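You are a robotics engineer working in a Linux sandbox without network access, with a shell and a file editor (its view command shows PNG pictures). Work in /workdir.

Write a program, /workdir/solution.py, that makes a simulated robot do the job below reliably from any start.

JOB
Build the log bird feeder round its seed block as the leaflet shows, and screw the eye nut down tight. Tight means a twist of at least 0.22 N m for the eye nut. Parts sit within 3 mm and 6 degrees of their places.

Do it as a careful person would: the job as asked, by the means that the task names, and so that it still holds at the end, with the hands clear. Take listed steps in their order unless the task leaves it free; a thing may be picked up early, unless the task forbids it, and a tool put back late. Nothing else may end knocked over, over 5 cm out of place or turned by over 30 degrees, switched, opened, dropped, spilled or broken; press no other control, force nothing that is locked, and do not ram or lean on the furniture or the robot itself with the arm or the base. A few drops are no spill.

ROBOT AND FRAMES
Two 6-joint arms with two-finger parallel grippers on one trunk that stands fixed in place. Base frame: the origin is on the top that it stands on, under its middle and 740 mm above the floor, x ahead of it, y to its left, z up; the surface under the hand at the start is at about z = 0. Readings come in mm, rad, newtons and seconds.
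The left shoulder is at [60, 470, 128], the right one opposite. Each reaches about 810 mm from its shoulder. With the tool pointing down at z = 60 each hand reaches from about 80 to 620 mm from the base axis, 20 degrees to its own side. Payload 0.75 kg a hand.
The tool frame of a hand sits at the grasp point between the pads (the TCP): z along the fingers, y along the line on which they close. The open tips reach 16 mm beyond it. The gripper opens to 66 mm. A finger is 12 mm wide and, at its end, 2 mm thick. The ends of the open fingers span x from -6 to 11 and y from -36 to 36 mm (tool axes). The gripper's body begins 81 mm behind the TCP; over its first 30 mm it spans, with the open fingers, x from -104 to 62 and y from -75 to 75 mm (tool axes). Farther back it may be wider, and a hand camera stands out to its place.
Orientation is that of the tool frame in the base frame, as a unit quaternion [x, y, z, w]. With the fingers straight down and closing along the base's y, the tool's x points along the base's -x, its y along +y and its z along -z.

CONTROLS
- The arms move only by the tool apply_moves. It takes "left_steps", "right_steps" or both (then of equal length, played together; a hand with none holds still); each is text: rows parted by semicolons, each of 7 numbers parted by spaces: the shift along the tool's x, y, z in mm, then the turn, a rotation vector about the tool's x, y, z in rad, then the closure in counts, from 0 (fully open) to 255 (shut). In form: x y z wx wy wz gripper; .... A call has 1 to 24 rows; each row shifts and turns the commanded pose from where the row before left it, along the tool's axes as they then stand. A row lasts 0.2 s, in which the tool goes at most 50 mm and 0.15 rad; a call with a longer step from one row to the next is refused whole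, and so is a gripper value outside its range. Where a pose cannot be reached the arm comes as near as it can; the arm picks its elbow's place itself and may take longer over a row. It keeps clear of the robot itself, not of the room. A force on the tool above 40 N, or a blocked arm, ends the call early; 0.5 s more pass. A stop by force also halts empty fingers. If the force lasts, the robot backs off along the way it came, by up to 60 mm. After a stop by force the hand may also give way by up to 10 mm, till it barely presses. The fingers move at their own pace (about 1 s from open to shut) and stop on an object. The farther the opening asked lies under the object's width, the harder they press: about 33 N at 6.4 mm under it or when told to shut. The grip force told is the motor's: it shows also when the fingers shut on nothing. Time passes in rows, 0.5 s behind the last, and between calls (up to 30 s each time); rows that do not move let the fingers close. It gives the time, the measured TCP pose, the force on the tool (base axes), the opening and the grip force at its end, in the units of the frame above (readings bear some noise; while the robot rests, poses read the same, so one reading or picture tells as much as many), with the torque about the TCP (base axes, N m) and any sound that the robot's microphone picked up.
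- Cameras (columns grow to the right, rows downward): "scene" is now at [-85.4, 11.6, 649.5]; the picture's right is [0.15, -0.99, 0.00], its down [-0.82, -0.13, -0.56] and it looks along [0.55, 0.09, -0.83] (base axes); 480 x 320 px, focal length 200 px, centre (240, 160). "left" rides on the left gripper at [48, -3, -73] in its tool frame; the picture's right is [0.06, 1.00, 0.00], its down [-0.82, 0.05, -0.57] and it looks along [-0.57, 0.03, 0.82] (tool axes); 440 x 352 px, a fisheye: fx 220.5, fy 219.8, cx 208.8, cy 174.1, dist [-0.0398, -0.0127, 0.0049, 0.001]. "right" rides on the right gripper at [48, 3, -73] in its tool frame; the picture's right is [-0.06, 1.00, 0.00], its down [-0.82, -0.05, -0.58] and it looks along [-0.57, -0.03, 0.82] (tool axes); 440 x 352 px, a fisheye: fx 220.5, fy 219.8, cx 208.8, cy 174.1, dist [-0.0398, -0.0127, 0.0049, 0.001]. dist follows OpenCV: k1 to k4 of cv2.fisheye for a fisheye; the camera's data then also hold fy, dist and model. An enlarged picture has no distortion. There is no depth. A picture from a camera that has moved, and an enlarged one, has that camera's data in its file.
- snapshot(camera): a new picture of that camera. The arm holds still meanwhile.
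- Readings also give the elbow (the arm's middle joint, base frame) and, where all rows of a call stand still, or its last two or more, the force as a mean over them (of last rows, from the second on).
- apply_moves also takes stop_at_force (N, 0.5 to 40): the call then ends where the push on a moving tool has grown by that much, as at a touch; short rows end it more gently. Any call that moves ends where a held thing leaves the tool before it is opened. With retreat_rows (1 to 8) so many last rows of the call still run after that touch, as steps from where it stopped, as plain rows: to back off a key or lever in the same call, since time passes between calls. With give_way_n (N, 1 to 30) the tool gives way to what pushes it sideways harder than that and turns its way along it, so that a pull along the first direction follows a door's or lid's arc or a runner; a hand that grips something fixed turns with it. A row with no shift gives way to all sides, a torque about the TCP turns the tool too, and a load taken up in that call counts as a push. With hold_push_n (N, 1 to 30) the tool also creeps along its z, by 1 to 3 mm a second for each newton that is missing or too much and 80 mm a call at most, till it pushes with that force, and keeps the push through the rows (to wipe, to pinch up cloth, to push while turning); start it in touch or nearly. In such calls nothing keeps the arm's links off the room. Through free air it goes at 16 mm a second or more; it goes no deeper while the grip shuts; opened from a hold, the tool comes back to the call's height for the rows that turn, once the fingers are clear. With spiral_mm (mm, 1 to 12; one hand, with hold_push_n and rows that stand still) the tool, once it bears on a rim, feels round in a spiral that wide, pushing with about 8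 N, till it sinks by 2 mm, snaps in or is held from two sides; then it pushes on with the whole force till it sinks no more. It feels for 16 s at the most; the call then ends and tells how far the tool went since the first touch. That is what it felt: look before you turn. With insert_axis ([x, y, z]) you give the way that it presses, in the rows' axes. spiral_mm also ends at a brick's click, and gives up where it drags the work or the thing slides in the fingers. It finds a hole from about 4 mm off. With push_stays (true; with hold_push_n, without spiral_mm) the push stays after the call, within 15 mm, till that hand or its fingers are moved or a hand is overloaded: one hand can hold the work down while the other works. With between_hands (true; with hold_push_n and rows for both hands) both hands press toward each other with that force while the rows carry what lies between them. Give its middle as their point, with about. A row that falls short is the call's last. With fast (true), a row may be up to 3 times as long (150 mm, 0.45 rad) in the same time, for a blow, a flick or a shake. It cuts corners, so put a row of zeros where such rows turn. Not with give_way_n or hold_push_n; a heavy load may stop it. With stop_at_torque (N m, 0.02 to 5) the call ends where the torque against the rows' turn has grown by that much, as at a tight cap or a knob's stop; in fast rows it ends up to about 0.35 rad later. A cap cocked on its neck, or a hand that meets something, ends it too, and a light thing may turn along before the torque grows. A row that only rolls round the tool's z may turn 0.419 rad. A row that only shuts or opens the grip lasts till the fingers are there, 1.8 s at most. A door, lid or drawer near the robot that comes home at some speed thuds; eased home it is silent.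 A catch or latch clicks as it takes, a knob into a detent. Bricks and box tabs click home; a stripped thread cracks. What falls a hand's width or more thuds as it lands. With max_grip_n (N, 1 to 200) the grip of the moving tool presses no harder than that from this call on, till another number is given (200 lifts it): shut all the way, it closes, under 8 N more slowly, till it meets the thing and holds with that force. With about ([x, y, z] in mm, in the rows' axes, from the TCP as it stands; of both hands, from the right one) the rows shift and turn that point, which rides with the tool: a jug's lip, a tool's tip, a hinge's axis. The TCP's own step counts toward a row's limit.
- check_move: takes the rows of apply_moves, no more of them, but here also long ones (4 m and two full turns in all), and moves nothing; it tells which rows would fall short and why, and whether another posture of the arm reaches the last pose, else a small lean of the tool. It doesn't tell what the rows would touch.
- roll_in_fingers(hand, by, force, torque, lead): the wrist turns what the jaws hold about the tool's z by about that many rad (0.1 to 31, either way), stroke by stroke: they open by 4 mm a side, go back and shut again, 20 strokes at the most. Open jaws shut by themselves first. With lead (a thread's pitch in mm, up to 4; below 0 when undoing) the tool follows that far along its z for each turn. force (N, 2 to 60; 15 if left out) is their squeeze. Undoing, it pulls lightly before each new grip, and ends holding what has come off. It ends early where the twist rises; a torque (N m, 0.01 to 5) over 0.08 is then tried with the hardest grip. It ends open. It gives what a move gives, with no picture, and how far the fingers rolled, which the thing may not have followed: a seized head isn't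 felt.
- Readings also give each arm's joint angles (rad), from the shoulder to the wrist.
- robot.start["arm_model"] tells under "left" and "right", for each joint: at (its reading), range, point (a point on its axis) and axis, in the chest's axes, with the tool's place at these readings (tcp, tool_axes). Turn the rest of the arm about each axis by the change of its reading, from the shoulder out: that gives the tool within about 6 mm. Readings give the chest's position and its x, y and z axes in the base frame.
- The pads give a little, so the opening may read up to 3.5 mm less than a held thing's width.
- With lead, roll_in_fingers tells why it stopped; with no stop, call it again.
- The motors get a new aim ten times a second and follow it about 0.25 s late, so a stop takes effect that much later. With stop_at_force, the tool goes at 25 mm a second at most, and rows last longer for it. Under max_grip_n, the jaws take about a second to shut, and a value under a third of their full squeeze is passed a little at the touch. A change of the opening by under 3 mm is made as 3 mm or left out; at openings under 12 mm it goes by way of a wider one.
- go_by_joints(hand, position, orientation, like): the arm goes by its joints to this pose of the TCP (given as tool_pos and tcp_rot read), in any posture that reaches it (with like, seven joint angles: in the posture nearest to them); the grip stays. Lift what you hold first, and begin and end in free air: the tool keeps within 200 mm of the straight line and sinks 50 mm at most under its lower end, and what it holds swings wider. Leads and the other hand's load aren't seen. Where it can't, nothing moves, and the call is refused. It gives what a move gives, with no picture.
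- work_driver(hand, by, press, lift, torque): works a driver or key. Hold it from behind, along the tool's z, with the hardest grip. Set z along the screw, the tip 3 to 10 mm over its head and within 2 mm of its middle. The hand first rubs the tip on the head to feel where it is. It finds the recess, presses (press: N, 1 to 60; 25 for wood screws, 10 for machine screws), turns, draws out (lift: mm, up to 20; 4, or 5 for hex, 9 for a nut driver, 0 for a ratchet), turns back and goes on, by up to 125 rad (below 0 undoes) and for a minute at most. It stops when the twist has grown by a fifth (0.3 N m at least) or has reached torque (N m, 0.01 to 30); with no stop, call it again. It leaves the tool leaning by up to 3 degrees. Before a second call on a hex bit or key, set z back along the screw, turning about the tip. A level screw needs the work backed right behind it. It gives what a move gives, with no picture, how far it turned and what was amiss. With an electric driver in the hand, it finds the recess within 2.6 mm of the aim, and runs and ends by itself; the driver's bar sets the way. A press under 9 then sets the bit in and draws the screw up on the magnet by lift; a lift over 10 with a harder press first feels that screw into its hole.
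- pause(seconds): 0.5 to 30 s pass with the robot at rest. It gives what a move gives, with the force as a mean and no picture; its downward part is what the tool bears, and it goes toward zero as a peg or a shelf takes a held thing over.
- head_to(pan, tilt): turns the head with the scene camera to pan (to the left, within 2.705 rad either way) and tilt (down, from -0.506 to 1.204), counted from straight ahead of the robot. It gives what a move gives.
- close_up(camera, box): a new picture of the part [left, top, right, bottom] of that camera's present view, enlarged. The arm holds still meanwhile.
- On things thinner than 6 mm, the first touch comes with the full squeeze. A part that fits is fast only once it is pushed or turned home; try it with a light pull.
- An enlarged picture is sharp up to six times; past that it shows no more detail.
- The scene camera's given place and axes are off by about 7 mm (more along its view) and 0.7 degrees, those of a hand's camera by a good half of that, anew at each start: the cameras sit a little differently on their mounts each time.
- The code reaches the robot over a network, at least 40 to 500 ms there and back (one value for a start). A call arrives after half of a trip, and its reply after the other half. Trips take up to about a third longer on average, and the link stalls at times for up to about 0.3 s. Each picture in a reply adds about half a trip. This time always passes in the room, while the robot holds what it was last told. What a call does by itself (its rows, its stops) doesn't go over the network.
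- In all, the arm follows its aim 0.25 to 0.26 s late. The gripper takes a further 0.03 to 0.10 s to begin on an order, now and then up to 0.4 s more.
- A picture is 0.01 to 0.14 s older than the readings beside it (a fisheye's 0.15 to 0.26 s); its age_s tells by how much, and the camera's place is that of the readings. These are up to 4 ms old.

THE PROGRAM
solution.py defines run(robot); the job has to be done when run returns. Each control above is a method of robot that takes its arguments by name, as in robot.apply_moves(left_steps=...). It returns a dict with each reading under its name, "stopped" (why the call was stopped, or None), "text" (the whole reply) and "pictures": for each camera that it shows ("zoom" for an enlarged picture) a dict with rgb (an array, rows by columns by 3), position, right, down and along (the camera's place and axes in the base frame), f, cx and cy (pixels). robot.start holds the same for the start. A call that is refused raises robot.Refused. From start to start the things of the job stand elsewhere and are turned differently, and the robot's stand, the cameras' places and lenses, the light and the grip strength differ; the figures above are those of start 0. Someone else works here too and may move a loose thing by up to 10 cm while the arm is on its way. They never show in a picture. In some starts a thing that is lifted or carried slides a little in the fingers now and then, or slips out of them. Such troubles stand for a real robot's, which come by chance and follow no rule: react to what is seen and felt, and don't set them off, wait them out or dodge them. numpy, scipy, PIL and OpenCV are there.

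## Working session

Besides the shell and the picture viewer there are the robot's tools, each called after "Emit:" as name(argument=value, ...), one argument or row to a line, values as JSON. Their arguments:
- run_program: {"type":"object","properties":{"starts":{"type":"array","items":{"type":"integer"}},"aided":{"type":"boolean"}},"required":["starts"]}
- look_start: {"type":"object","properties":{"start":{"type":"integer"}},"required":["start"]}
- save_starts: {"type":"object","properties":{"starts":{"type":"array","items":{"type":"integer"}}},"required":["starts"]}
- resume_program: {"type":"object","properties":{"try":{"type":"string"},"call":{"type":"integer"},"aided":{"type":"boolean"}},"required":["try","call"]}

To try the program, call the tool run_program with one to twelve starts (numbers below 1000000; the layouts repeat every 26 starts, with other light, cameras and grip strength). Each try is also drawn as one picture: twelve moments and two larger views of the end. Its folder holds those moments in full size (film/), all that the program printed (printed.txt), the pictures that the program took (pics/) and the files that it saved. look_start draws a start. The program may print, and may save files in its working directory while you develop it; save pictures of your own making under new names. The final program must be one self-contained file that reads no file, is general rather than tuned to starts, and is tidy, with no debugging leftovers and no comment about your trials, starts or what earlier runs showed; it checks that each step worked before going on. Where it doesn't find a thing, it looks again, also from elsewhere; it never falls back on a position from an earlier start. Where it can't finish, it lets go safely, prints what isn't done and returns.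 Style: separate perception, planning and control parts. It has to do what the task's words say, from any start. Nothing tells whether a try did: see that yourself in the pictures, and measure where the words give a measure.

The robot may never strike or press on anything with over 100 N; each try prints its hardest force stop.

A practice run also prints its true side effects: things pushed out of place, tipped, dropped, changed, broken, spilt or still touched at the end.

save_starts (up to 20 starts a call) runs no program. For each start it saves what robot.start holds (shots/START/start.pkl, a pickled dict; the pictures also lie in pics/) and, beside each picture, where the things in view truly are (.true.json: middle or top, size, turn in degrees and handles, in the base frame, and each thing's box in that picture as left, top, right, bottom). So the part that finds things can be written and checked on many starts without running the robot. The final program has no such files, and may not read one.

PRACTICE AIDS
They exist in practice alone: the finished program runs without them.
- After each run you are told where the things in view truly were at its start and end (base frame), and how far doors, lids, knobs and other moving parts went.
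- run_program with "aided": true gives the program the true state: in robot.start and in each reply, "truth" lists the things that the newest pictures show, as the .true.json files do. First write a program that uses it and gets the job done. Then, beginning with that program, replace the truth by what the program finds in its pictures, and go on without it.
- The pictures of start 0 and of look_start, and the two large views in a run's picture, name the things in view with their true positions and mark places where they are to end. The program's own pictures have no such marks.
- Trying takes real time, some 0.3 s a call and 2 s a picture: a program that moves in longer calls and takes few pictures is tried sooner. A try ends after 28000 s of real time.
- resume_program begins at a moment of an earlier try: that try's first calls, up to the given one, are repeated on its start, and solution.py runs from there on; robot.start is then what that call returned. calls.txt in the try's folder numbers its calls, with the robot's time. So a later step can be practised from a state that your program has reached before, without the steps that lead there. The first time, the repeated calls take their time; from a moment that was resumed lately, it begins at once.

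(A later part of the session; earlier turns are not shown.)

```bash
cd /workdir && cat src/d_search.py
```

```text
# ======================================================================================
# Perception: finding the parts
# ======================================================================================

def find_table(view):
    """The table, as the outline of the patches of mat at its level."""
    points = np.moveaxis(np.mgrid[0:800:4, -800:800:4, 0:1][..., 0], 0, -1)
    pixels = view.project(points)
    mat = (view.shows(pixels) & (view.likeness(pixels, MAT) > 0.3)).astype(np.uint8)
    patch = points[cv2.morphologyEx(mat, cv2.MORPH_OPEN, np.ones((6, 6))) > 0][:, :2]
    corners = cv2.approxPolyDP(cv2.convexHull(patch.astype(np.float32)), 6, True)[:, 0]
    return Body(np.eye(4), Backdrop([Solid(extrude(corners, 2, -2, 0), MAT)], step=40.0))


def surroundings(table):
    """The room that the arms keep out of: the furniture beside the table, and the mast of the head."""
    low, high = table.shape.low[1] - 25, table.shape.high[1] + 50
    boxes = [((0, low - 300, 0), (900, low, 230)), ((0, high, 0), (900, high + 300, 230)), ((0, -60, 0), (70, 60, 600))]
    return Body(np.eye(4), Shape([Solid(block(*box), ANY) for box in boxes], step=200.0))


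def on_table(table, part):
    return table.shape.distance(part.position[None] * (1, 1, 0))[0] < 40 + part.kind.size / 2


def rest_belief(kind, height=None, slip=6.0, swing=8.0, tilt=np.inf):
    """The information about a part that lies somewhere near here, on a level top."""
    tilt = min(kind.wobble, tilt)
    return information((slip, slip, height or min(0.05 + kind.wobble / 2, 2.0)), (tilt, tilt, swing))


def levelling(kind, poses):
    """The rotation vector that takes a part in a pose (or in each of several) to the nearest of its ways to lie."""
    ups = kind.lyings[np.argmax(poses[..., 2, :3] @ kind.lyings[:, 2, :3].T, axis=-1), 2, :3]
    return np.cross(np.einsum('...ij,...j->...i', poses[..., :3, :3], ups), Z)


def levelled(kind, where):
    return nudge(where @ shift(*kind.centre), np.array([0, 0, 0, *levelling(kind, where)])) @ shift(*-kind.centre)


def lower(part, eye, grounds):
    """Level a part (but for the nut), and slide it along the line of sight till it rests on the grounds or table."""
    if part.kind is not NUT:
        part.pose = levelled(part.kind, part.pose)
    play = np.array([(x, y, 0.0) for x, y in itertools.product((-4, -2, 0, 2, 4), repeat=2)])
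    for _ in range(2):
        gap = part.position[2]
        if part.kind not in FIXTURES:
            edges = carry(part.pose, part.shape.points)
            dots = (edges[np.argsort(edges[:, 2])[:len(edges) // 2:2]] + play[:, None]).reshape(-1, 3)
            above = part.position + 1e5 * Z
            gaps = np.minimum((first_hit(grounds, above, dots - above)[0] - 1) * 1e5, dots[:, 2])
            gap = np.where(gaps > gaps.mean() - 60, gaps, np.inf).reshape(len(play), -1).min(axis=1).max()
        ray = part.position - eye
        part.pose = shift(*(ray * -gap / ray[2])) @ part.pose


def distinct(kind, poses, scores, count, spacing):
    """Indices of the poses with the best scores, of which no two put the part in nearly the same place."""
    marks = carry(poses[:, None] @ kind.alike, kind.shape.high[None])[:, :, 0]
    chosen, left = [], np.argsort(-scores)
    while len(left) and len(chosen) < count:
        chosen.append(left[0])
        left = left[np.maximum(np.linalg.norm(marks[left] - marks[left[0], 0], axis=2).min(axis=1),
                               np.linalg.norm(poses[left, :3, 3] - poses[left[0], :3, 3], axis=1)) > spacing]
    return chosen


class Silhouettes:
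    """The cells of a grid that a small part covers, seen along z, in thousands of turns about its middle."""

    CELL, SIDE, PLAY = 1.6, 32, 7

    def __init__(self, kind):
        self.turns = np.tile(np.eye(4), (6000, 1, 1))
        self.turns[:, :3, :3] = Rotation.from_quat(np.random.default_rng(0).normal(size=(6000, 4))).as_matrix()
        self.turns = self.turns @ shift(*-kind.centre)
        cells = (carry(self.turns, kind.shape.skin)[..., :2] / self.CELL + self.SIDE / 2).astype(int)
        self.masks = np.zeros((6000, self.SIDE ** 2), np.float32)
        np.put_along_axis(self.masks, cells @ (self.SIDE, 1), self.CELL ** 2, axis=1)

    def match(self, worth):
        """For each turn, the pose in which the part covers the most worth (a function of points), and that sum."""
        half = self.SIDE // 2 + self.PLAY
        patch = worth((np.moveaxis(np.mgrid[-half:half, -half:half, 0:1][..., 0], 0, -1) + (0.5, 0.5, 0)) * self.CELL)
        windows = np.lib.stride_tricks.sliding_window_view(patch, (self.SIDE, self.SIDE))
        sums = self.masks @ windows.reshape(-1, self.SIDE ** 2).T
        poses, best = self.turns.copy(), np.column_stack(np.unravel_index(sums.argmax(axis=1), windows.shape[:2]))
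        poses[:, :2, 3] += (best - self.PLAY) * self.CELL
        return poses, sums.max(axis=1)


NUT_OUTLINES = Silhouettes(NUT)


class Search:
    """Finds parts in a view, where they explain its colours better than the known bodies do."""

    PITCH = 2
    SAMPLES = 160

    def __init__(self, view, table, known, seed):
        self.view, self.table, self.known = view, table, []
        self.random = np.random.default_rng(seed)
        self.size = view.size // self.PITCH
        self.pixels = np.mgrid[:self.size[1], :self.size[0]][::-1].reshape(2, -1).T * self.PITCH
        self.rays = view.rays(self.pixels)
        self.likeness = LIKENESS[view.colour[self.pixels[:, 1], self.pixels[:, 0]]]
        self.reach, self.material = np.full(len(self.rays), np.inf), np.full(len(self.rays), ANY)
        self.speckle = self._contrast(5, 11, 0.04)
        for body in (table, *known):
            self.add(body)

    def _contrast(self, wide, blur, full):
        """How much each pixel's brightness stands out from that of a window so wide, from 0 to 1."""
        grey = self.view.rgb.mean(axis=2).astype(np.uint8)
        contrast = cv2.blur(np.abs(np.log((grey + 8.0) / (cv2.medianBlur(grey, wide) + 8.0))), (blur, blur))
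        return np.minimum(contrast[self.pixels[:, 1], self.pixels[:, 0]] / full, 1)

    def add(self, body):
        self.known.append(body)
        reach, material = first_hit([body], self.view.position, self.rays)
        closer = reach < self.reach
        self.reach[closer], self.material[closer] = reach[closer], material[closer]
        self.gains = None

    def _gains(self):
        """For each pixel and material, how much better it would explain the pixel.

        Seed is speckled; wood in the shade looks much like copper; what the leaflet shows does not count.
        """
        expected = np.where(self.material == ANY, 0.6, self.likeness[np.arange(len(self.rays)), self.material])
        gains = self.likeness - expected[:, None]
        gains[:, SEED] = self.likeness[:, SEED] * self.speckle ** 2 - expected
        gains[np.isin(self.material, (WOOD, BOARD, RED, SEED)), COPPER] *= 0.45
        gains[self.material == PAPER] = 0
        return gains

    def gain(self, kind, poses):
        """For each pose, how much better such a part there would explain the colours (-1 to 1)."""
        shape, few = kind.looks, slice(self.SAMPLES * (4 if kind in FIXTURES else 1))
        points = carry(poses, shape.skin[few])
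        toward = self.view.position - points
        distance = np.linalg.norm(toward, axis=-1)
        normals = shape.skin_normals[few] @ np.swapaxes(poses[:, :3, :3], 1, 2)
        weight = np.maximum(np.sum(toward * normals, axis=-1), 0)
        pixels = self.view.project(points)
        cell = np.clip(pixels / self.PITCH + 0.5, 0, self.size - 1).astype(int) @ (1, self.size[0])
        seen = self.view.shows(pixels) & (distance < self.reach[cell] + (0 if kind in FIXTURES else 25))
        return np.sum(self.gains[cell, shape.skin_materials[few]] * weight * seen, axis=1) / (weight.sum(axis=1) + 1e-9)

    def guesses(self, kind, rest, tries=5000, keep=60):
        """The best few poses of a part that lies in this way: random guesses, bred toward more gain."""
        shape, random = kind.looks, self.random
        merit = np.maximum(self.gains[:, np.unique(shape.skin_materials)].max(axis=1) - 0.2, 0) ** 2
        merit = merit * (self.material != ANY) + 1e-9
        picks = random.choice(len(merit), tries, p=merit / merit.sum())
        pixels, poses = self.pixels[picks], np.tile(rest, (tries, 1, 1))
        if kind not in FIXTURES:
            behind = self.view.position[2] + self.rays[picks, 2] * np.minimum(self.reach[picks], 1e4)
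            poses[:, 2, 3] += np.where(np.arange(tries) % 3, 10, np.clip(behind, 0, 200))
        poses[:, :3] = about(2, random.uniform(0, 2 * np.pi, tries)) @ poses[:, :3]
        spots = np.einsum('nij,nj->ni', poses[:, :3, :3], random.choice(shape.skin, tries)) + poses[:, :3, 3]
        poses[:, :3, 3] += self.view.on_level(pixels, spots[:, 2:]) - spots
        size = kind.size
        for spread in (1.0, 0.6, 0.35, 0.2, 0.1):
            poses = self._best(kind, poses, keep, size * spread / 8)[0]
            young = np.repeat(poses, 16, axis=0)
            young[:, :3, :3] = about(2, random.normal(size=len(young)) * 25 * DEG * spread) @ young[:, :3, :3]
            young[:, :2, 3] += random.normal(size=(len(young), 2)) * size / 8 * spread
            poses = np.vstack([poses, young])
            keep = keep * 3 // 4
        return self._best(kind, poses, 6, size / 6)

    def _best(self, kind, poses, count, spacing):
        gain = self.gain(kind, poses)
        chosen = distinct(kind, poses, gain, count, spacing)
        return poses[chosen], gain[chosen]

    def _steel(self):
        """A picture of how much each pixel looks like steel on bare ground: it glints, and it mirrors the warm room."""
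        scale, size = self.view.focal[0] / (1.2 * self.view.position[2]), self.size[::-1]
        at = self.pixels[:, 1], self.pixels[:, 0]
        colour = cv2.GaussianBlur(self.view.rgb, (0, 0), max(0.5 * scale, 0.8))[at] + 8
        redness = np.log(colour[:, 0] / colour[:, 1]).reshape(size)
        disc = cv2.getStructuringElement(cv2.MORPH_ELLIPSE, (int(26 * scale / self.PITCH) | 1,) * 2)
        on_tray = redness.ravel()[self.material == TRAY]
        least = np.percentile(on_tray, 30) if len(on_tray) else -1
        ground = np.maximum(cv2.morphologyEx(redness, cv2.MORPH_OPEN, disc), least)
        warmth = np.clip((redness - ground) / 0.06 - 0.3, 0, 1)
        grey = self.likeness[:, [STEEL, TRAY, MAT, BLACK]].max(axis=1)
        glint = (grey * self._contrast(int(26 * scale) | 1, 1, 0.25)).reshape(size)
        plain, bare = (cv2.erode(np.isin(self.material, materials).astype(np.uint8).reshape(size), np.ones((7, 7)))
                       for materials in ((TRAY, MAT), (TRAY, MAT, BOARD)))
        wooden = CHANCE[self.view.colour[at]][:, [WOOD, SEED]].sum(axis=1).reshape(size)
        return (np.where(plain, 1 - (1 - warmth) * (1 - 0.4 * glint), glint * bare) * (1 - wooden)).astype(np.float32)

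    def _nut_guesses(self, steel, spot):
        """Poses, resting or leaning, in which the nut's silhouette covers most steel round a spot; and that area."""
        frame = pose(spot, axes_from(spot - self.view.position, X))
        poses, covered = NUT_OUTLINES.match(lambda cells: steel(carry(frame, cells)) - 0.3)
        poses = frame @ poses
        lean = np.linalg.norm(levelling(NUT, poses), axis=1)
        fits = covered > max(60, covered.max() / 2)
        resting, leaning = (poses[kept][distinct(NUT, poses[kept], covered[kept], 9, 9.0)]
                            for kept in (fits & (lean < 0.3), fits & (lean > 0.3) & (lean < 0.7)))
        guesses = [*(levelled(NUT, where) for where in resting), *leaning]
        rises = [8 - carry(guess, NUT.dots)[:, 2].min() for guess in guesses]
        sight = frame[:3, 2] / frame[2, 2]
        return [shift(*(sight * rise)) @ guess for guess, rise in zip(guesses, rises)], covered.max()

    def _find_nut(self):
        """The nut, which may lean any way: at one of the largest spots of steel, in the turn whose edges suit best."""
        view, picture = self.view, self._steel()

        def steel(points):
            pixels = view.project(points)
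            return view.sample(picture, pixels / self.PITCH) * view.shows(pixels)

        points = np.moveaxis(np.mgrid[240:800:2, -700:700:2, 20:21][..., 0], 0, -1)
        distance = np.linalg.norm(points - view.position, axis=-1)
        areas = steel(points) ** 2 * (view.position[2] - 20) / distance * (distance < 2 * view.focal[0])
        areas = cv2.GaussianBlur(areas, (0, 0), 5)
        trays = [body for body in self.known if body.shape is PARTS_TRAY.shape]
        best, support, least = None, 0.0, areas.max() / 2
        for _ in range(3):
            spot = points.reshape(-1, 3)[np.argmax(areas)]
            guesses, covered = self._nut_guesses(steel, spot) if areas.max() > least else ([], 0)
            areas[np.linalg.norm(points - spot, axis=-1) < 40] = 0
            if guesses:
                nut = Part(NUT, guesses[0])
                share = best_fit([(view, [nut], self.known)], nut, guesses, rest_belief(NUT, 6.0, 10.0))[0]
                nut.mix_ups = [inverse(nut.pose) @ guess for guess in guesses]
                on_tray = any(apart(tray.pose, nut.pose)[0] < 190 for tray in trays)
                merit = share + covered / 800 - (0.1 if on_tray else 0.25)
                best, support = max((best, support), (nut, merit), key=lambda option: option[1])
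        return best, support

    def find(self, kind):
        """The likeliest further part of this kind, and the share of its outline that the view bears out."""
        if kind is NUT:
            return self._find_nut()
        if self.gains is None:
            self.gains = self._gains()
        guesses = [guess for rest in kind.rests for guess in zip(*self.guesses(kind, rest))]
        for rack in (body for body in self.known if body.shape is RACK.shape and kind is LOG):
            guesses += zip(rack.pose @ RACK_SLOTS, self.gain(kind, rack.pose @ RACK_SLOTS) * 1.1)
        guesses.sort(key=lambda guess: -guess[1])
        best, merit, support = None, 0.0, 0.0
        for where, gain in guesses:
            if gain < max(0.1, 0.6 * guesses[0][1]) or support > 0.85:
                break
            body = Body(where, kind.looks)
            fit = Fit([(self.view, [body], self.known)], {body: rest_belief(kind, 12.0, 10.0)})
            fit.run((12.0, 6.0, 3.0, 1.5)[kind not in FIXTURES:])
            share, gain = weighed(fit.support(body)), self.gain(kind, body.pose[None])[0]
            part = Part(kind, body.pose)
            if on_table(self.table, part) and gain > 0.1 and share * gain ** 0.5 > merit:
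                best, merit, support = part, share * gain ** 0.5, share
        return best, support


class World:
    """What is known of the things on the table. It is stale when something is not where it was."""

    def __init__(self):
        self.table, self.room, self.parts, self.stale = None, None, [], False
        self.last_seen, self.searches = {}, 0

    def of(self, *kinds):
        return [part for part in self.parts if part.kind in kinds]

    def loose(self, *kinds):
        """The parts that still lie about."""
        return [part for part in self.of(*kinds or KINDS) if part.parent is None and part.kind not in FIXTURES]

    def lacks(self, kind):
        return len(self.of(kind)) < kind.count

    @property
    def floor(self):
        return next(iter(self.of(FLOOR)), None)

    def feeder(self):
        """The floor, and the parts that sit on it."""
        return [self.floor] + [part for part in self.parts if part.parent is self.floor]

    def on_seat(self, kind, seat):
        return [part for part in self.of(kind) if part.parent is self.floor and apart(part.local, seat)[0] < 14]

    def open_steps(self):
        """The steps that have empty seats: each a kind of part and those seats."""
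        steps = [(kind, [seat for seat in seats if not self.on_seat(kind, seat)]) for kind, seats in STEPS]
        return [step for step in steps if step[1]]

    def strays(self):
        """The loose parts that lie on the feeder."""
        return [part for part in self.loose() if np.linalg.norm((part.middle - self.floor.position)[:2]) < 80]

    def doubted(self):
        """The parts of the feeder that have to be looked at, from the top down."""
        return sorted((part for part in self.feeder() if not part.sure), key=lambda part: -part.local[2, 3])

    def above(self, part):
        """The parts of the feeder that belong to later steps than this one."""
        later = itertools.dropwhile(lambda step: not any(part in self.on_seat(step[0], at) for at in step[1]), STEPS)
        return [other for kind, seats in list(later)[1:] for seat in seats for other in self.on_seat(kind, seat)]

    def doubt_top(self):
        """Cast doubt on the parts of the last step that has been begun."""
        for part in self.feeder()[1:]:
            part.sure = part.sure and bool(self.above(part))

    def forget(self, part):
        self.last_seen[part.kind] = part.middle
        self.parts.remove(part)

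    def discover(self, view, kinds, blockers, bars):
        """Add and return the lacking parts of these kinds that the view shows.

        The bars are ever lower shares of outline that have to show. Bits of other things look
        like the nut, so it comes last and has to meet the first bar.
        """
        count = len(self.parts)
        rounds = [(bar, [kind for kind in kinds if kind is not NUT]) for bar in bars]
        for bar, sought in [*rounds, (bars[0], [NUT] * (NUT in kinds))]:
            lacking = [kind for kind in sought if self.lacks(kind)]
            self.searches += 1
            search = lacking and Search(view, self.table, [*self.parts, *blockers], self.searches)
            for kind in lacking:
                while self.lacks(kind):
                    part, support = search.find(kind)
                    if support < bar:
                        break
                    search.add(part)
                    self.parts.append(part)
        return self.parts[count:]
```

```bash
cd /workdir && cat src/h_control.py
```

```text
# ======================================================================================
# Control: the arms
# ======================================================================================

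SHUT = 255


class Trouble(Exception):
    """A step has not worked out."""


class Refusal(Trouble):
    """The robot has refused a call, and has not moved."""


class Slip(Trouble):
    """The held part has left the fingers of an arm."""

    def __init__(self, arm):
        super().__init__(f'a part has slipped from the {arm.side} hand')
        self.arm = arm


class Drift:
    """Where the hand truly is for given joint readings, as learnt from looks.

    The state is an offset for each joint, a shift and a turn of the arm's foot, and a twist
    of the hand that holds only near the posture of the last look. It is lost till it has been
    learnt from an overview, and again when looks fail one after another.
    """

    NEAR = np.diag([1.5] * 3 + [0.006] * 3) ** 2

    def __init__(self, plain):
        self.plain, self.link = plain, copy.copy(plain)
        self.forget()

    def forget(self):
        self.link.zero, self.link.shoulder, self.link.lean = self.plain.zero, self.plain.shoulder, self.plain.lean
        self.state, self.last, self.misses = np.zeros(18), np.zeros(6), 2
        self.covariance = np.diag([0.03] * 6 + [7.0] * 3 + [0.012] * 3 + [0.0] * 6) ** 2
        self.covariance[12:, 12:] = self.NEAR

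    @property
    def lost(self):
        return self.misses > 1

    def _kept(self, joints):
        return np.exp(-np.linalg.norm((joints - self.last) * (2, 2, 2, 1, 1, 0.5)) ** 2)

    def hand(self, joints):
        return nudge(self.link.tool(joints), self._kept(joints) * self.state[12:])

    def posture(self, hand):
        near = self._kept(self.link.postures(hand)[0]) * self.state[12:]
        return self.link.postures(nudge(hand, -near))[0]

    def _foresee(self, joints):
        """The hand's twist for each of the state's numbers, and the state's covariance, in this posture."""
        foot = np.eye(6)
        foot[:3, 3:] = np.cross(np.eye(3), self.link.tool(joints)[:3, 3] - self.link.shoulder).T
        keep = np.concatenate([np.ones(12), np.full(6, min(self._kept(joints), 0.95))])
        covariance = self.covariance * np.outer(keep, keep)
        covariance[12:, 12:] += (1 - keep[-1] ** 2) * self.NEAR
        return np.hstack([self.link.jacobian(joints), foot, np.eye(6)]), covariance

    def doubt(self, joints):
        """The covariance of the hand's pose."""
        basis, covariance = self._foresee(joints)
        return basis @ covariance @ basis.T

    def learn(self, joints, hand, doubt):
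        """Take in a look that has put the hand at this pose, and has left this doubt."""
        basis, covariance = self._foresee(joints)
        before = basis @ covariance @ basis.T
        gain = covariance @ basis.T @ np.linalg.inv(before)
        error = offset(hand, self.hand(joints))
        self.state[12:] *= self._kept(joints)
        self.state += gain @ error
        self.covariance, self.last, self.misses = covariance - gain @ (before - doubt) @ gain.T, joints, 0
        self.link.zero = self.state[:6].copy()
        self.link.shoulder, self.link.lean = self.plain.shoulder + self.state[6:9], rotation(self.state[9:12])
        self.state[12:] = offset(hand, self.link.tool(joints))


class Play:
    """How far each joint's command must lead it: by its sag, and by its friction in the way that it goes."""

    SCATTER = np.array([1.6, 2.2, 2.8, 3.3, 3.0, 3.3]) / 1000
    LEAST_MOVE = np.array([0.9, 0.9, 1.0, 2.4, 1.8, 3.5]) / 1000

    def __init__(self):
        self.state = np.array([[0, -12, -2, 0, -3, 0], [2.5, 14, 6, 2.5, 2.5, 3]]).T / 1000
        self.covariance = np.array([np.diag([0.012, 0.4 * friction]) ** 2 for friction in self.state[:, 1]])
        self.way = np.zeros(6)

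    @property
    def sag(self):
        return self.state[:, 0]

    def loosen(self, change):
        """Allow for a change of the load that the joints bear."""
        self.covariance[:, 0, 0] += (change * np.array([0.15, 1, 1, 0.8, 0.6, 0.4])) ** 2

    def commands(self, start, postures):
        """Commands for these postures. A joint that need not move is left in the middle of its play."""
        self.way, commands = np.zeros(6), []
        for posture in postures:
            moves = np.abs(posture - start) > self.LEAST_MOVE
            self.way, start = np.where(moves, np.sign(posture - start), self.way), np.where(moves, posture, start)
            commands.append(start + self.sag + self.way * self.state[:, 1])
        return np.array(commands)

    def learn(self, start, goal, end):
        """Take in where the joints have come to rest after a move through free air."""
        self.loosen(0.0007 + 0.012 * min(np.abs(goal - start).max(), 1.0))
        error = goal - end + 0.002 * self.way * (np.abs(end - start) < 0.0005)
        for k in np.flatnonzero((self.way != 0) | (np.abs(error) > 0.005)):
            basis = np.array([1, self.way[k] or -np.sign(error[k])])
            spread = self.covariance[k] @ basis
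            gain = spread / (basis @ spread + self.SCATTER[k] ** 2)
            self.state[k] += gain * (error[k] + (self.way[k] - basis[1]) * self.state[k, 1])
            self.covariance[k] += np.diag([0, 0.0002 ** 2]) - np.outer(gain, spread)


class TwistGauge:
    """Tells the twist on a turned nut from the joints' friction, which shows in the same reading.

    The friction is what was read on earlier strokes, with the hand at about the same heading.
    """

    def __init__(self):
        self.headings, self.readings = [], []

    def twist(self, hand, torque):
        now = heading(hand[:3, 2])
        near = [reading for at, reading in zip(self.headings, self.readings) if abs(wrapped(at - now)) < 15]
        self.headings.append(now)
        self.readings.append(torque[2])
        return torque[2] - (np.median(near) if len(near) > 2 else 0.4)


class Arm:
    """One arm: the bodies that stand for it, and its moves. Poses are true ones, not readings."""

    def __init__(self, rig, side):
        self.rig, self.side = rig, side
        start = rig.robot.start
        self.plain = Linkage(start['arm_model'][side], start['chest position'])
        self.drift = Drift(self.plain)
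        self.link = self.drift.link
        self.hand = Body(np.eye(4))
        self.held, self.width, self.closure = None, 0.0, 0
        self.play = Play()
        self.read(start)
        self.aim, self.aim_known, self.weight = self.plain.tool(self.joints), False, 0.0
        reading = pose(start[side + '_tool_pos'], Rotation.from_quat(start[side + '_tcp_rot']).as_matrix())
        self.camera = Camera(inverse(reading) @ given_pose(start['pictures'][side]), self.hand)

    def read(self, reply):
        self.joints = np.array(reply[self.side + '_joint angles'])[Linkage.REAL]
        self.opening, self.torque = reply[self.side + '_opening'], reply.get(self.side + '_torque')
        self.hand.pose = self.drift.hand(self.joints)
        self.bodies = gripper_bodies(self.hand, self.opening) + limb_bodies(self.link, self.joints)
        self.tips, self.roots, self.palm = self.bodies[:2], self.bodies[2:4], self.bodies[4]

    def load(self):
        """The dots of what the hand holds, in its own frame; or None."""
        return self.held and carry(self.held.local, self.held.kind.dots)

    def bodies_at(self, hand, opening):
        return gripper_bodies(Body(hand), opening) + limb_bodies(self.link, self.drift.posture(hand))

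    def _rows(self, aims):
        """Rows that take the commanded pose through these poses, split where a step is too long."""
        rows = []
        for aim in aims:
            distance, angle = apart(aim, self.aim)
            count = int(max(distance / 48, angle / 8.3)) + 1
            start, twist = self.aim, offset(aim, self.aim)
            for k in range(1, count + 1):
                target = nudge(start, twist * k / count)
                step, self.aim = inverse(self.aim) @ target, target
                rows.append(' '.join(f'{value:.5f}' for value in [*step[:3, 3], *rotvec(step)]) + f' {self.closure}')
        return rows

    def send(self, aims, **options):
        """Play the rows for these commanded poses."""
        rows = self._rows(aims)
        for first in range(0, len(rows), 24):
            steps = {self.side + '_steps': ';'.join(rows[first:first + 24])}
            self._heed(self.rig.call('apply_moves', **steps, **options))

    def lose_aim(self):
        self.aim, self.aim_known, self.weight = self.plain.tool(self.joints + self.play.sag), False, 0.0

    def renew_aim(self, aim=None):
        """In free air, make the commanded pose known again: where the hand is, or at a new aim."""
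        aim = self.plain.tool(self.joints + self.play.sag) if aim is None else aim
        like = np.zeros(7)
        like[Linkage.REAL] = self.plain.postures(aim)[0]
        reply = self.rig.call('go_by_joints', hand=self.side, position=aim[:3, 3].tolist(),
                              orientation=Rotation.from_matrix(aim[:3, :3]).as_quat().tolist(), like=like.tolist())
        self.aim, self.aim_known = aim, True
        self._heed(reply)

    def _heed(self, reply):
        """Raise the trouble, if any, that the reply to a move tells of."""
        stopped = reply['stopped'] or 'out of reach' * ('out of reach' in reply['text'])
        if stopped:
            self.lose_aim()
        if self.held and ('left the tool' in stopped or self.opening < self.width - 5.5):
            raise Slip(self)
        if stopped:
            raise Trouble(f'the {self.side} arm was stopped: {stopped}')

    def _paced(self, postures, pace):
        """Postures for the rows of a move along these, at up to pace mm a row, gentle at both ends."""
        places = carry(self.plain.tool(postures), [(0, 0, 0), (0, 0, -200), (150, 0, 0)])
        steps = np.maximum(np.linalg.norm(np.diff(places, axis=0), axis=2).max(axis=1),
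                           200 * np.abs(np.diff(postures, axis=0)).max(axis=1))
        along = np.concatenate([[0], np.cumsum(steps + 1e-6)])
        count = int(along[-1] / pace + min(along[-1] / 8, 2.5)) + 1
        speeds = np.minimum(np.minimum(np.arange(count), np.arange(count)[::-1]) + 1, 3)
        at = along[-1] * np.cumsum(speeds) / speeds.sum()
        return np.column_stack([np.interp(at, along, column) for column in postures.T])

    def follow(self, postures, pace=30.0, free=True):
        """Move through these postures. In free air, learn from where the joints come to rest."""
        start, goal, low, high = self.joints, postures[-1], self.link.low + 0.01, self.link.high - 0.01
        if free and np.any((goal < low + 0.01) | (goal > high - 0.01)):
            raise Trouble(f'a joint of the {self.side} arm is at the end of its range')
        commands = self.play.commands(start, self._paced(np.vstack([start, postures]), pace))
        aims = shift(z=-self.weight) @ self.plain.tool(np.clip(commands, low, high))
        self.send([*aims, aims[-1]])
        if free and np.abs(goal - self.joints).max() > 0.07:
            self.play = Play()
            self.lose_aim()
            raise Trouble(f'the {self.side} arm has fallen short')
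        if free:
            self.play.learn(start, goal, self.joints)

    def trace(self, poses, pace=15.0, free=True):
        """Move the hand through these poses."""
        postures = np.array([self.drift.posture(p) for p in poses])
        if jumps([self.joints, *postures]):
            raise Trouble(f'the {self.side} wrist is at the end of its range')
        if self.link.postures(np.array(poses))[1].max() > 606:
            raise Trouble(f'the {self.side} arm does not reach so far')
        self.follow(postures, pace, free)

    def glide(self, goal, pace=15.0, within=None, free=True):
        """Move the hand straight to a pose, and then correct it till it is within so many mm."""
        self.trace(line(self.hand.pose, goal)[1:], pace, free)
        if within:
            self.settle(goal, within)

    def settle(self, goal, within, marks=((0, 0, 0), (0, 0, -40), (0, 40, 0))):
        """Correct the hand till some points of it are within so many mm across, and twice that in height."""
        for attempt in range(10):
            error = (carry(goal, marks) - carry(self.hand.pose, marks)) * (1, 1, 0.5)
            if np.linalg.norm(error, axis=1).max() < within * (1 + attempt / 10):
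                return
            self.trace([goal])

    def travel(self, goal, space, pace=None):
        """Take the hand to a pose by a free path."""
        if not self.aim_known:
            with contextlib.suppress(Refusal):
                self.renew_aim()
        corners = Path(self.link, self.joints, self.drift.posture(goal), self.opening, space, self.load()).find()
        if corners is None:
            raise Trouble(f'no free path for the {self.side} arm')
        postures = np.vstack([np.linspace(a, b, 20)[1:] for a, b in zip(corners, corners[1:])])
        self.follow(postures, pace or (25.0 if self.held else 35.0))

    def dip(self, depth):
        """Lower the hand by the shoulder alone. The other joints are held by their friction, and so add no scatter."""
        step = np.eye(6)[1] * depth / -self.link.jacobian(self.joints)[2, 1]
        self.follow((self.joints + step)[None], pace=3.0, free=False)

    def swerve(self, place):
        """How far a place that rides on the hand goes sideways for each mm of a dip."""
        twist = self.link.jacobian(self.joints)[:, 1]
        way = twist[:3] + np.cross(twist[3:], place - self.hand.position)
        return way * (1, 1, 0) / -way[2]

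    def bear_down(self, weight):
        """Aim so many mm below the hand's way from now on: each mm presses with about 0.4 N."""
        change, self.weight = weight - self.weight, weight
        if change:
            self.send([shift(z=-change * share) @ self.aim for share in (0.5, 1.0)])

    def spread(self, opening):
        """Set the fingers so far apart."""
        self.closure = int(round(SHUT * (1 - np.clip(opening / FULL_OPENING, 0, 1))))
        self.send([self.aim] * 2)

    def let_go(self, room):
        """Open the fingers so much wider than the held part, and return that part."""
        part, self.held = self.held, None
        self.spread(self.width + room)
        return part

    def squeeze(self, force):
        self.closure = SHUT
        self.send([self.aim] * 3, max_grip_n=force)


class Rig:
    """The robot with its two arms, whose bodies follow every reply."""

    def __init__(self, robot):
        self.robot = robot
        self.arms = [Arm(self, 'left'), Arm(self, 'right')]

    def call(self, control, **arguments):
        try:
            reply = getattr(self.robot, control)(**arguments)
        except self.robot.Refused as refusal:
            raise Refusal(f'{control} was refused: {refusal}') from refusal
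        for arm in self.arms:
            if arm.side + '_joint angles' in reply:
                arm.read(reply)
        return reply

    def other(self, arm):
        return self.arms[arm is self.arms[0]]

    def bodies(self):
        return [body for arm in self.arms for body in arm.bodies]
```

```bash
cd /workdir && grep -n "^def \|^class \|    def " src/g_planning.py && sed -n '/^def slides/,/^def elbow_room/p' src/g_planning.py | head -90
```

```text
5:class Space:
11:    def __init__(self, bodies):
21:    def _patch(self, solid, where):
32:    def distance(self, points):
37:class Outline:
40:    def __init__(self):
48:    def dots(self, openings):
56:def gripper_bodies(hand, opening):
62:def limb_bodies(link, posture):
67:def clearance(link, postures, openings, space, load=None):
80:def limits(link):
87:def strain(link, tools):
96:def jumps(postures):
101:def crowding(gap):
106:def blindness(tools):
111:def stance_costs(link, stations, openings, space):
125:class Path:
131:    def __init__(self, link, start, goal, opening, space, load=None):
138:    def advance(self, a, b):
148:    def free(self, *corners):
151:    def find(self):
164:    def _explore(self):
170:        def grow(tree, target):
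183:    def _shorten(self, way):
203:def cheapest(grips):
207:def entry_height(kind, seat):
212:def best_turns(link, places, motions, tools, openings, space, further=()):
225:def among_best(costs, count):
231:class Planner:
239:    def __init__(self, arms, obstacles, kind, seat, retry=0):
246:    def seating(self, arm, tools, widths):
255:    def held_seating(self, arm):
260:    def _takings(self, arm, part, grasps, anyhow=False):
268:    def _grip(self, cost, arm, part, turned, index):
271:    def taking(self, parts):
286:    def lifting(self, parts):
295:    def _taking_to_hand_over(self, giver, parts):
307:    def meeting(self, giver, tools, widths, costs):
326:    def _meeting_places(self):
333:    def _holding_costs(self, arm, places, tools):
341:    def _hand_gaps(tools, opening, others, other_openings):
349:    def _can_meet(self, *hands):
361:def tool_at(position, lean=0.0, toward=0.0):
366:def near(kind):
371:def plan_view(arms, place, distance, space, blockers, random, slant=30.0, across=(0, 0, 0)):
394:def search_places(world, kind):
401:def elbow_room(part):
406:def slides(part, space):
415:def pushes(arms, part, space, beside):
437:def plan_shove(arms, part, obstacles, random):
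455:def hanging_poses(arm):
462:def resting_places(arm, rests, table, obstacles, random):
481:def rail_spots(world):
492:def plan_perch(arms, collar, spots, space):
508:def turning_costs(link, arcs, opening, space):
518:def clockwise(start, axis, angles):
523:def free_turn(link, start, axis, least, most, space):
530:def plan_stroke(arms, nut, space):
def slides(part, space):
    """The level directions in which a part can slide, each with how far it gets before more than grazing something."""
    ways, lengths = about(2, np.arange(0, 360, 4) * DEG)[:, :, 0], np.arange(0, 221, 4)
    core = carry(part.pose, (part.shape.skin - 3 * part.shape.skin_normals)[:300])
    gaps = space.distance(core + ways[:, None, None] * lengths[:, None, None])
    free = np.logical_and.accumulate(((gaps > 0) | (gaps[:, :1] < 2)).all(axis=2), axis=1)
    return zip(ways, (free * lengths).max(axis=1))


def pushes(arms, part, space, beside):
    """How shut fingers can push a part: each a cost, the arm, its first pose and the shift. Beside has the part in."""
    skin, normals = carry(part.pose, part.shape.skin), part.shape.skin_normals @ part.pose[:3, :3].T
    turns = np.array([tool_at((0, 0, 0), lean, toward) @ turn(Z, spin) @ shift(-PAD_X, 0, -TIP_Z)
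                      for lean in (0, 15, 30, 45) for toward in range(0, 360, 45) for spin in range(0, 360, 45)])
    for (way, longest), arm in itertools.product(slides(part, space), arms):
        back = skin[normals @ way < -0.7]
        if longest < 24 or not len(back):
            continue
        heights = back[:, 2].min() + np.array([0.3, 0.55]) * min(np.ptp(back[:, 2]), 2 * LOG_R)
        starts = np.vstack([shift(*(np.median(back, axis=0) - 15 * way)[:2], height) @ turns for height in heights])
        cost = stance_costs(arm.link, np.array([starts, starts @ shift(z=-BACK_OFF)]), 0.0, beside) + blindness(starts)
        for length in np.linspace(0, longest, longest // 16 + 1)[1:]:
            few = among_best(cost, 100)
            starts, ends = starts[few], shift(*(way * (length + 10))) @ starts[few]
            stations = np.array([starts, ends, ends @ shift(z=-BACK_OFF)])
            cost = np.maximum(cost[few], stance_costs(arm.link, stations, 0.0, space))
            if not np.isfinite(cost).any():
                break
            yield cost.min(), arm, starts[np.argmin(cost)], way * length


def plan_shove(arms, part, obstacles, random):
    """An arm, and the poses between which it pushes a part to where a hand can take it, or has more room; or None."""
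    planner, options = Planner(arms, obstacles, part.kind, part.pose), []
    for cost, arm, start, slide in pushes(arms, part, planner.space, Space([*obstacles, part])):
        moved = Part(part.kind, shift(*slide) @ part.pose)
        room = planner.space.distance(carry(moved.pose, part.kind.dots) * (1, 1, 0) + 40 * Z)
        reach = min(np.linalg.norm((moved.middle - each.link.shoulder)[:2]) for each in arms)
        cost += max(reach - 580, 0) / 6 - (room.min() + room.mean()) / 2 + random.uniform(0, 10)
        if np.all(np.abs(moved.middle[:2] - (490, 0)) < (170, 560)):
            options.append((cost, moved, (arm, start, shift(*(slide + 10 * unit(slide))) @ start)))
    options.sort(key=lambda option: option[0])
    for _, moved, plan in options[:150]:
        lower(moved, moved.position + 1e4 * Z, obstacles)
        if planner.lifting([moved]):
            return plan
    return options[0][2] if options else None


def hanging_poses(arm):
    """Poses of what an arm holds, with the fingers pointing down and all just clear of the ground."""
    tools = np.array([tool_at((0, 0, 0), lean) @ turn(Z, flip) for lean in (0, 20, 40) for flip in (0, 180)])
    lowest = carry(tools, np.vstack([arm.load(), GRIPPER.dots(arm.width)]))[..., 2].min(axis=1)
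    return np.array([shift(z=4 - low) @ tool @ arm.held.local for tool, low in zip(tools, lowest)])


def resting_places(arm, rests, table, obstacles, random):
    """Poses in which an arm can lay what it holds, in one of these ways, on a roomy level top; the easiest first."""
    kind, space, count = arm.held.kind, Space(obstacles), 4000
    places = random.choice(rests, count)
    places[:, :3] = about(2, random.uniform(0, 2 * np.pi, count)) @ places[:, :3]
    places[:, :2, 3] += random.uniform((340, -560), (660, 560), (count, 2))
    feet = carry(places, block(kind.shape.low - 8, kind.shape.high + 8)) * (1, 1, 0)
    reach = first_hit([table, *obstacles], 1e5 * Z, feet.reshape(-1, 3) - 1e5 * Z)[0].reshape(count, -1)
    ground = np.where(np.isfinite(reach), np.maximum(1 - reach, 0) * 1e5, 1e3)
    places[:, 2, 3] += ground[:, 0]
    places = places[(np.ptp(ground, axis=1) < 1) & (ground[:, 0] < 15)]
    places = places[space.distance(carry(places, kind.dots[::2]) + 16 * Z).min(axis=1) > 14]
    tools = shift(z=kind.drop) @ places @ inverse(arm.held.local)
    stations = np.array([shift(z=25) @ tools, tools, tools @ shift(z=-BACK_OFF)])
    cost = stance_costs(arm.link, stations, min(arm.width + 10, FULL_OPENING), space)
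    cost += np.linalg.norm(places[:, :3, 3] - arm.held.position, axis=1) / 150
    return places[among_best(cost, 8)]


def rail_spots(world):
    """Poses on the rails of the tray and of the rack, with x along the rail."""
    on_tray = [shift(TRAY_RAIL_X + side * NOTCH_AT, TRAY_RAIL_Y + along, RAIL_TOP) @ turn(Z, 90)
               for side in (-1, 1) for along in (-20, 0, 20)]
    on_rack = [shift(along, row + side * NOTCH_AT, RAIL_TOP)
               for row in (-RACK_ROW, RACK_ROW) for side in (-1, 1) for along in (-70, 0, 70)]
    spots = [part.pose @ spot @ half for part in world.of(PARTS_TRAY, RACK)
             for spot in (on_rack if part.kind is RACK else on_tray) for half in spins(2)]
    return np.array(spots)


def plan_perch(arms, collar, spots, space):
    """The pinch that takes the collar to one of these spots, and its pose there; or None."""
    tools, options = collar_pinches(), []
    openings, motions = np.full(len(tools), 38.0), [shift(z=20), np.eye(4)]
```

```bash
cd /workdir && awk -v a=300 -v b=360 '/^CP /{c=$2} c>=a && c<b' runs/053_start263/log.txt | grep -v "misfit\|dip \|^rack\|^loor" | cut -c1-220 | head -70; ls runs/053_start263 | head -40
```

```text
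CP 324 stage 6 try 1 t 593 real 856
PRINT c324 Trouble: no hand can take the log
CP 324 stage 6 try 2 t 593 real 856
survey c 326
check log
  L71 c335 r share 0.71/3053 0.77/472 hand [-0.  -0.5 -0.3  0.1  0.1 -0.1] tgt [-0.3  0.2 -0.2  1.   0.1  0.5] fl [-0.6  0.  -0. ] Terr [-0.5  0.2 -0.2] yaw 0 tilt 1/180  BEST [-0.  0. -0. -0. -0. -0.] 0.76 slide 0.01
    judged log True 0.76 0.23 [-0.2  0.3 -0.2 -0.1  1.   0.5] SEAT Terr [-0.8  0.  -0. ] yaw 0 tilt 0/180
explore log [622.6 -52.7  11.3] right [ 587.4  -81.5   77.3 -140.1   29.7 -180. ]
  L72 c340 r share 0.80/1918 0.74/847 hand [-0.5  0.4  0.  -0.1  0.   0.1] tgt [ 0.1  0.4 -0.6  0.7 -0.2 -0.2] fl [-0.4 -0.1  0.1] Terr [ 0.6  0.2 -0.9] yaw -0 tilt 57/125  slide 0.05
  -> [(array([622.8, -52.3,  10.7, -34.6,  -0.2,  56.7]), np.True_)]
make room log
shove log [622.8 -52.3  10.7 -34.6  -0.2  56.7] Terr [ 0.6  0.2 -0.9] yaw -0 tilt 57/125
  plan ('right', array([561.9,  -6.7,  25.5, 175.9,  20.7, 157.8]), array([ 601.6, -128.9,   25.5,  175.9,   20.7,  157.8])) 2.3 s
  L73 c343 r share 0.72/938 hand [ 0.3 -0.1  0.3 -0.1  0.  -0.1] fl [-0.2  0.3 -0.2]  
  !! 346 apply_moves None | heard: thud
PRINT c349 Trouble: no hand can take the log
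CP 349 stage 6 try 3 t 643 real 908
survey c 350
survey c 356
explore log [ 662.5 -174.5   20. ] right [ 609.7 -226.6  110.7   39.3  -44.1 -179.5]
  L74 c366 r share 0.76/927 hand [-0.2  0.7 -0.9  0.1 -0.1  0.1] fl [-0.2 -0.   0. ]  
  -> []
explore log [ 600. -100.   20.] right [ 527.6 -127.9  122.1   20.4  -44.9 -179.8]
  L75 c372 r share 0.79/1200 hand [-0.1 -0.6 -0.3  0.1 -0.1 -0. ] fl [-0.3 -0.1  0. ]  
  -> []
explore log [ 600. -300.   20.] right [ 540.5 -254.2  119.5  -40.   -44.4  179.8]
  L76 c376 r share 0.83/1090 hand [ 0.1  0.6 -0.1 -0.  -0.1  0.1] fl [0.  0.2 0. ]  
  -> []
explore log [ 400. -100.   20.] right [ 359.5 -131.1  138.8 -139.9   15.4 -179.8]
  L77 c380 r share 0.79/2098 hand [-0.7  0.1  0.8 -0.   0.   0.1] fl [-0.8  0.2 -0. ]  
  -> []
explore log [600. 100.  20.] left [559.5 167.5 104.7 -59.4 -43.8 179.1]
  L78 c386 l share 0.67/1968 hand [ 0.   1.1  0.6 -0.1  0.   0.2] fl [ 0.4  0.  -0.2]  
  -> []
explore log [ 400. -300.   20.] right [ 359.1 -329.7  129.1 -139.9   13.7  179.8]
  L79 c392 r share 0.72/1067 hand [-0.6  0.1  0.8 -0.1  0.   0.1] fl [-0.6  0.3 -0. ]  
  -> []
explore log [ 600. -500.   20.] right [ 541.  -456.   120.1  -39.8  -44.8  179.5]
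  L80 c396 r share 0.54/270 hand [ 0.  -0.2  0.2  0.  -0.   0.1] fl [0. 0. 0.]  
  -> []
explore log [400. 100.  20.] right [ 370.5  -27.9  255.5 -100.1   14.7  179.9]
  L81 c400 r share 0.80/3003 hand [-0.1 -0.7  1.2  0.1  0.1 -0.1] fl [ 0.9 -0.5  0.2]  
  -> []
explore log [ 400. -500.   20.] right [ 382.6 -427.4  125.8  -80.4  -44.3 -179.4]
  L82 c404 r share 0.67/385 hand [-0.1 -0.2 -0.  -0.1 -0.   0. ] fl [0. 0. 0.]  
  -> []
explore log [600. 300.  20.] left [ 588.4  347.7  120.8  100.4   14.3 -178.6]
  L83 c409 l share 0.74/984 hand [ 0.1  1.2  0.7 -0.1 -0.1  0.1] fl [-0.4 -0.3 -0. ]  
  -> []
explore log [400. 300.  20.] left [408.9 252.6 137.3 -80.2  14.3 179.9]
  L84 c414 l share 0.86/1829 hand [-0.6  0.5  0.2  0.1 -0.1  0.1] fl [0. 0. 0.]  
  -> []
explore log [600. 500.  20.] left [ 560.5  435.7  114.2   59.9  -44.9 -179.7]
  L85 c419 l share 0.79/768 hand [-0.5  0.2  1.5 -0.   0.2  0. ] fl [0. 0. 0.]  
  -> []
explore log [400. 500.  20.] left [407.3 515.5 148.5  60.1  -0.7 179.4]
  L86 c423 l share 0.75/1858 hand [-0.6 -0.1  0.4  0.2  0.1  0.1] fl [ 0.5 -0.1 -0. ]  
  -> []
PRINT c424 Trouble: no log is to be found
L001_0.jpg
L002_0.jpg
L003_0.jpg
L003_1.jpg
L004_0.jpg
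L005_0.jpg
L006_0.jpg
L006_1.jpg
L007_0.jpg
L007_1.jpg
L008_0.jpg
L008_1.jpg
L009_0.jpg
L009_1.jpg
L010_0.jpg
L010_1.jpg
L011_0.jpg
L012_0.jpg
L013_0.jpg
L014_0.jpg
L015_0.jpg
L016_0.jpg
L017_0.jpg
L018_0.jpg
L019_0.jpg
L020_0.jpg
L021_0.jpg
L022_0.jpg
L023_0.jpg
L024_0.jpg
L025_0.jpg
L026_0.jpg
L027_0.jpg
L028_0.jpg
L029_0.jpg
L030_0.jpg
L031_0.jpg
L032_0.jpg
L033_0.jpg
L034_0.jpg
```

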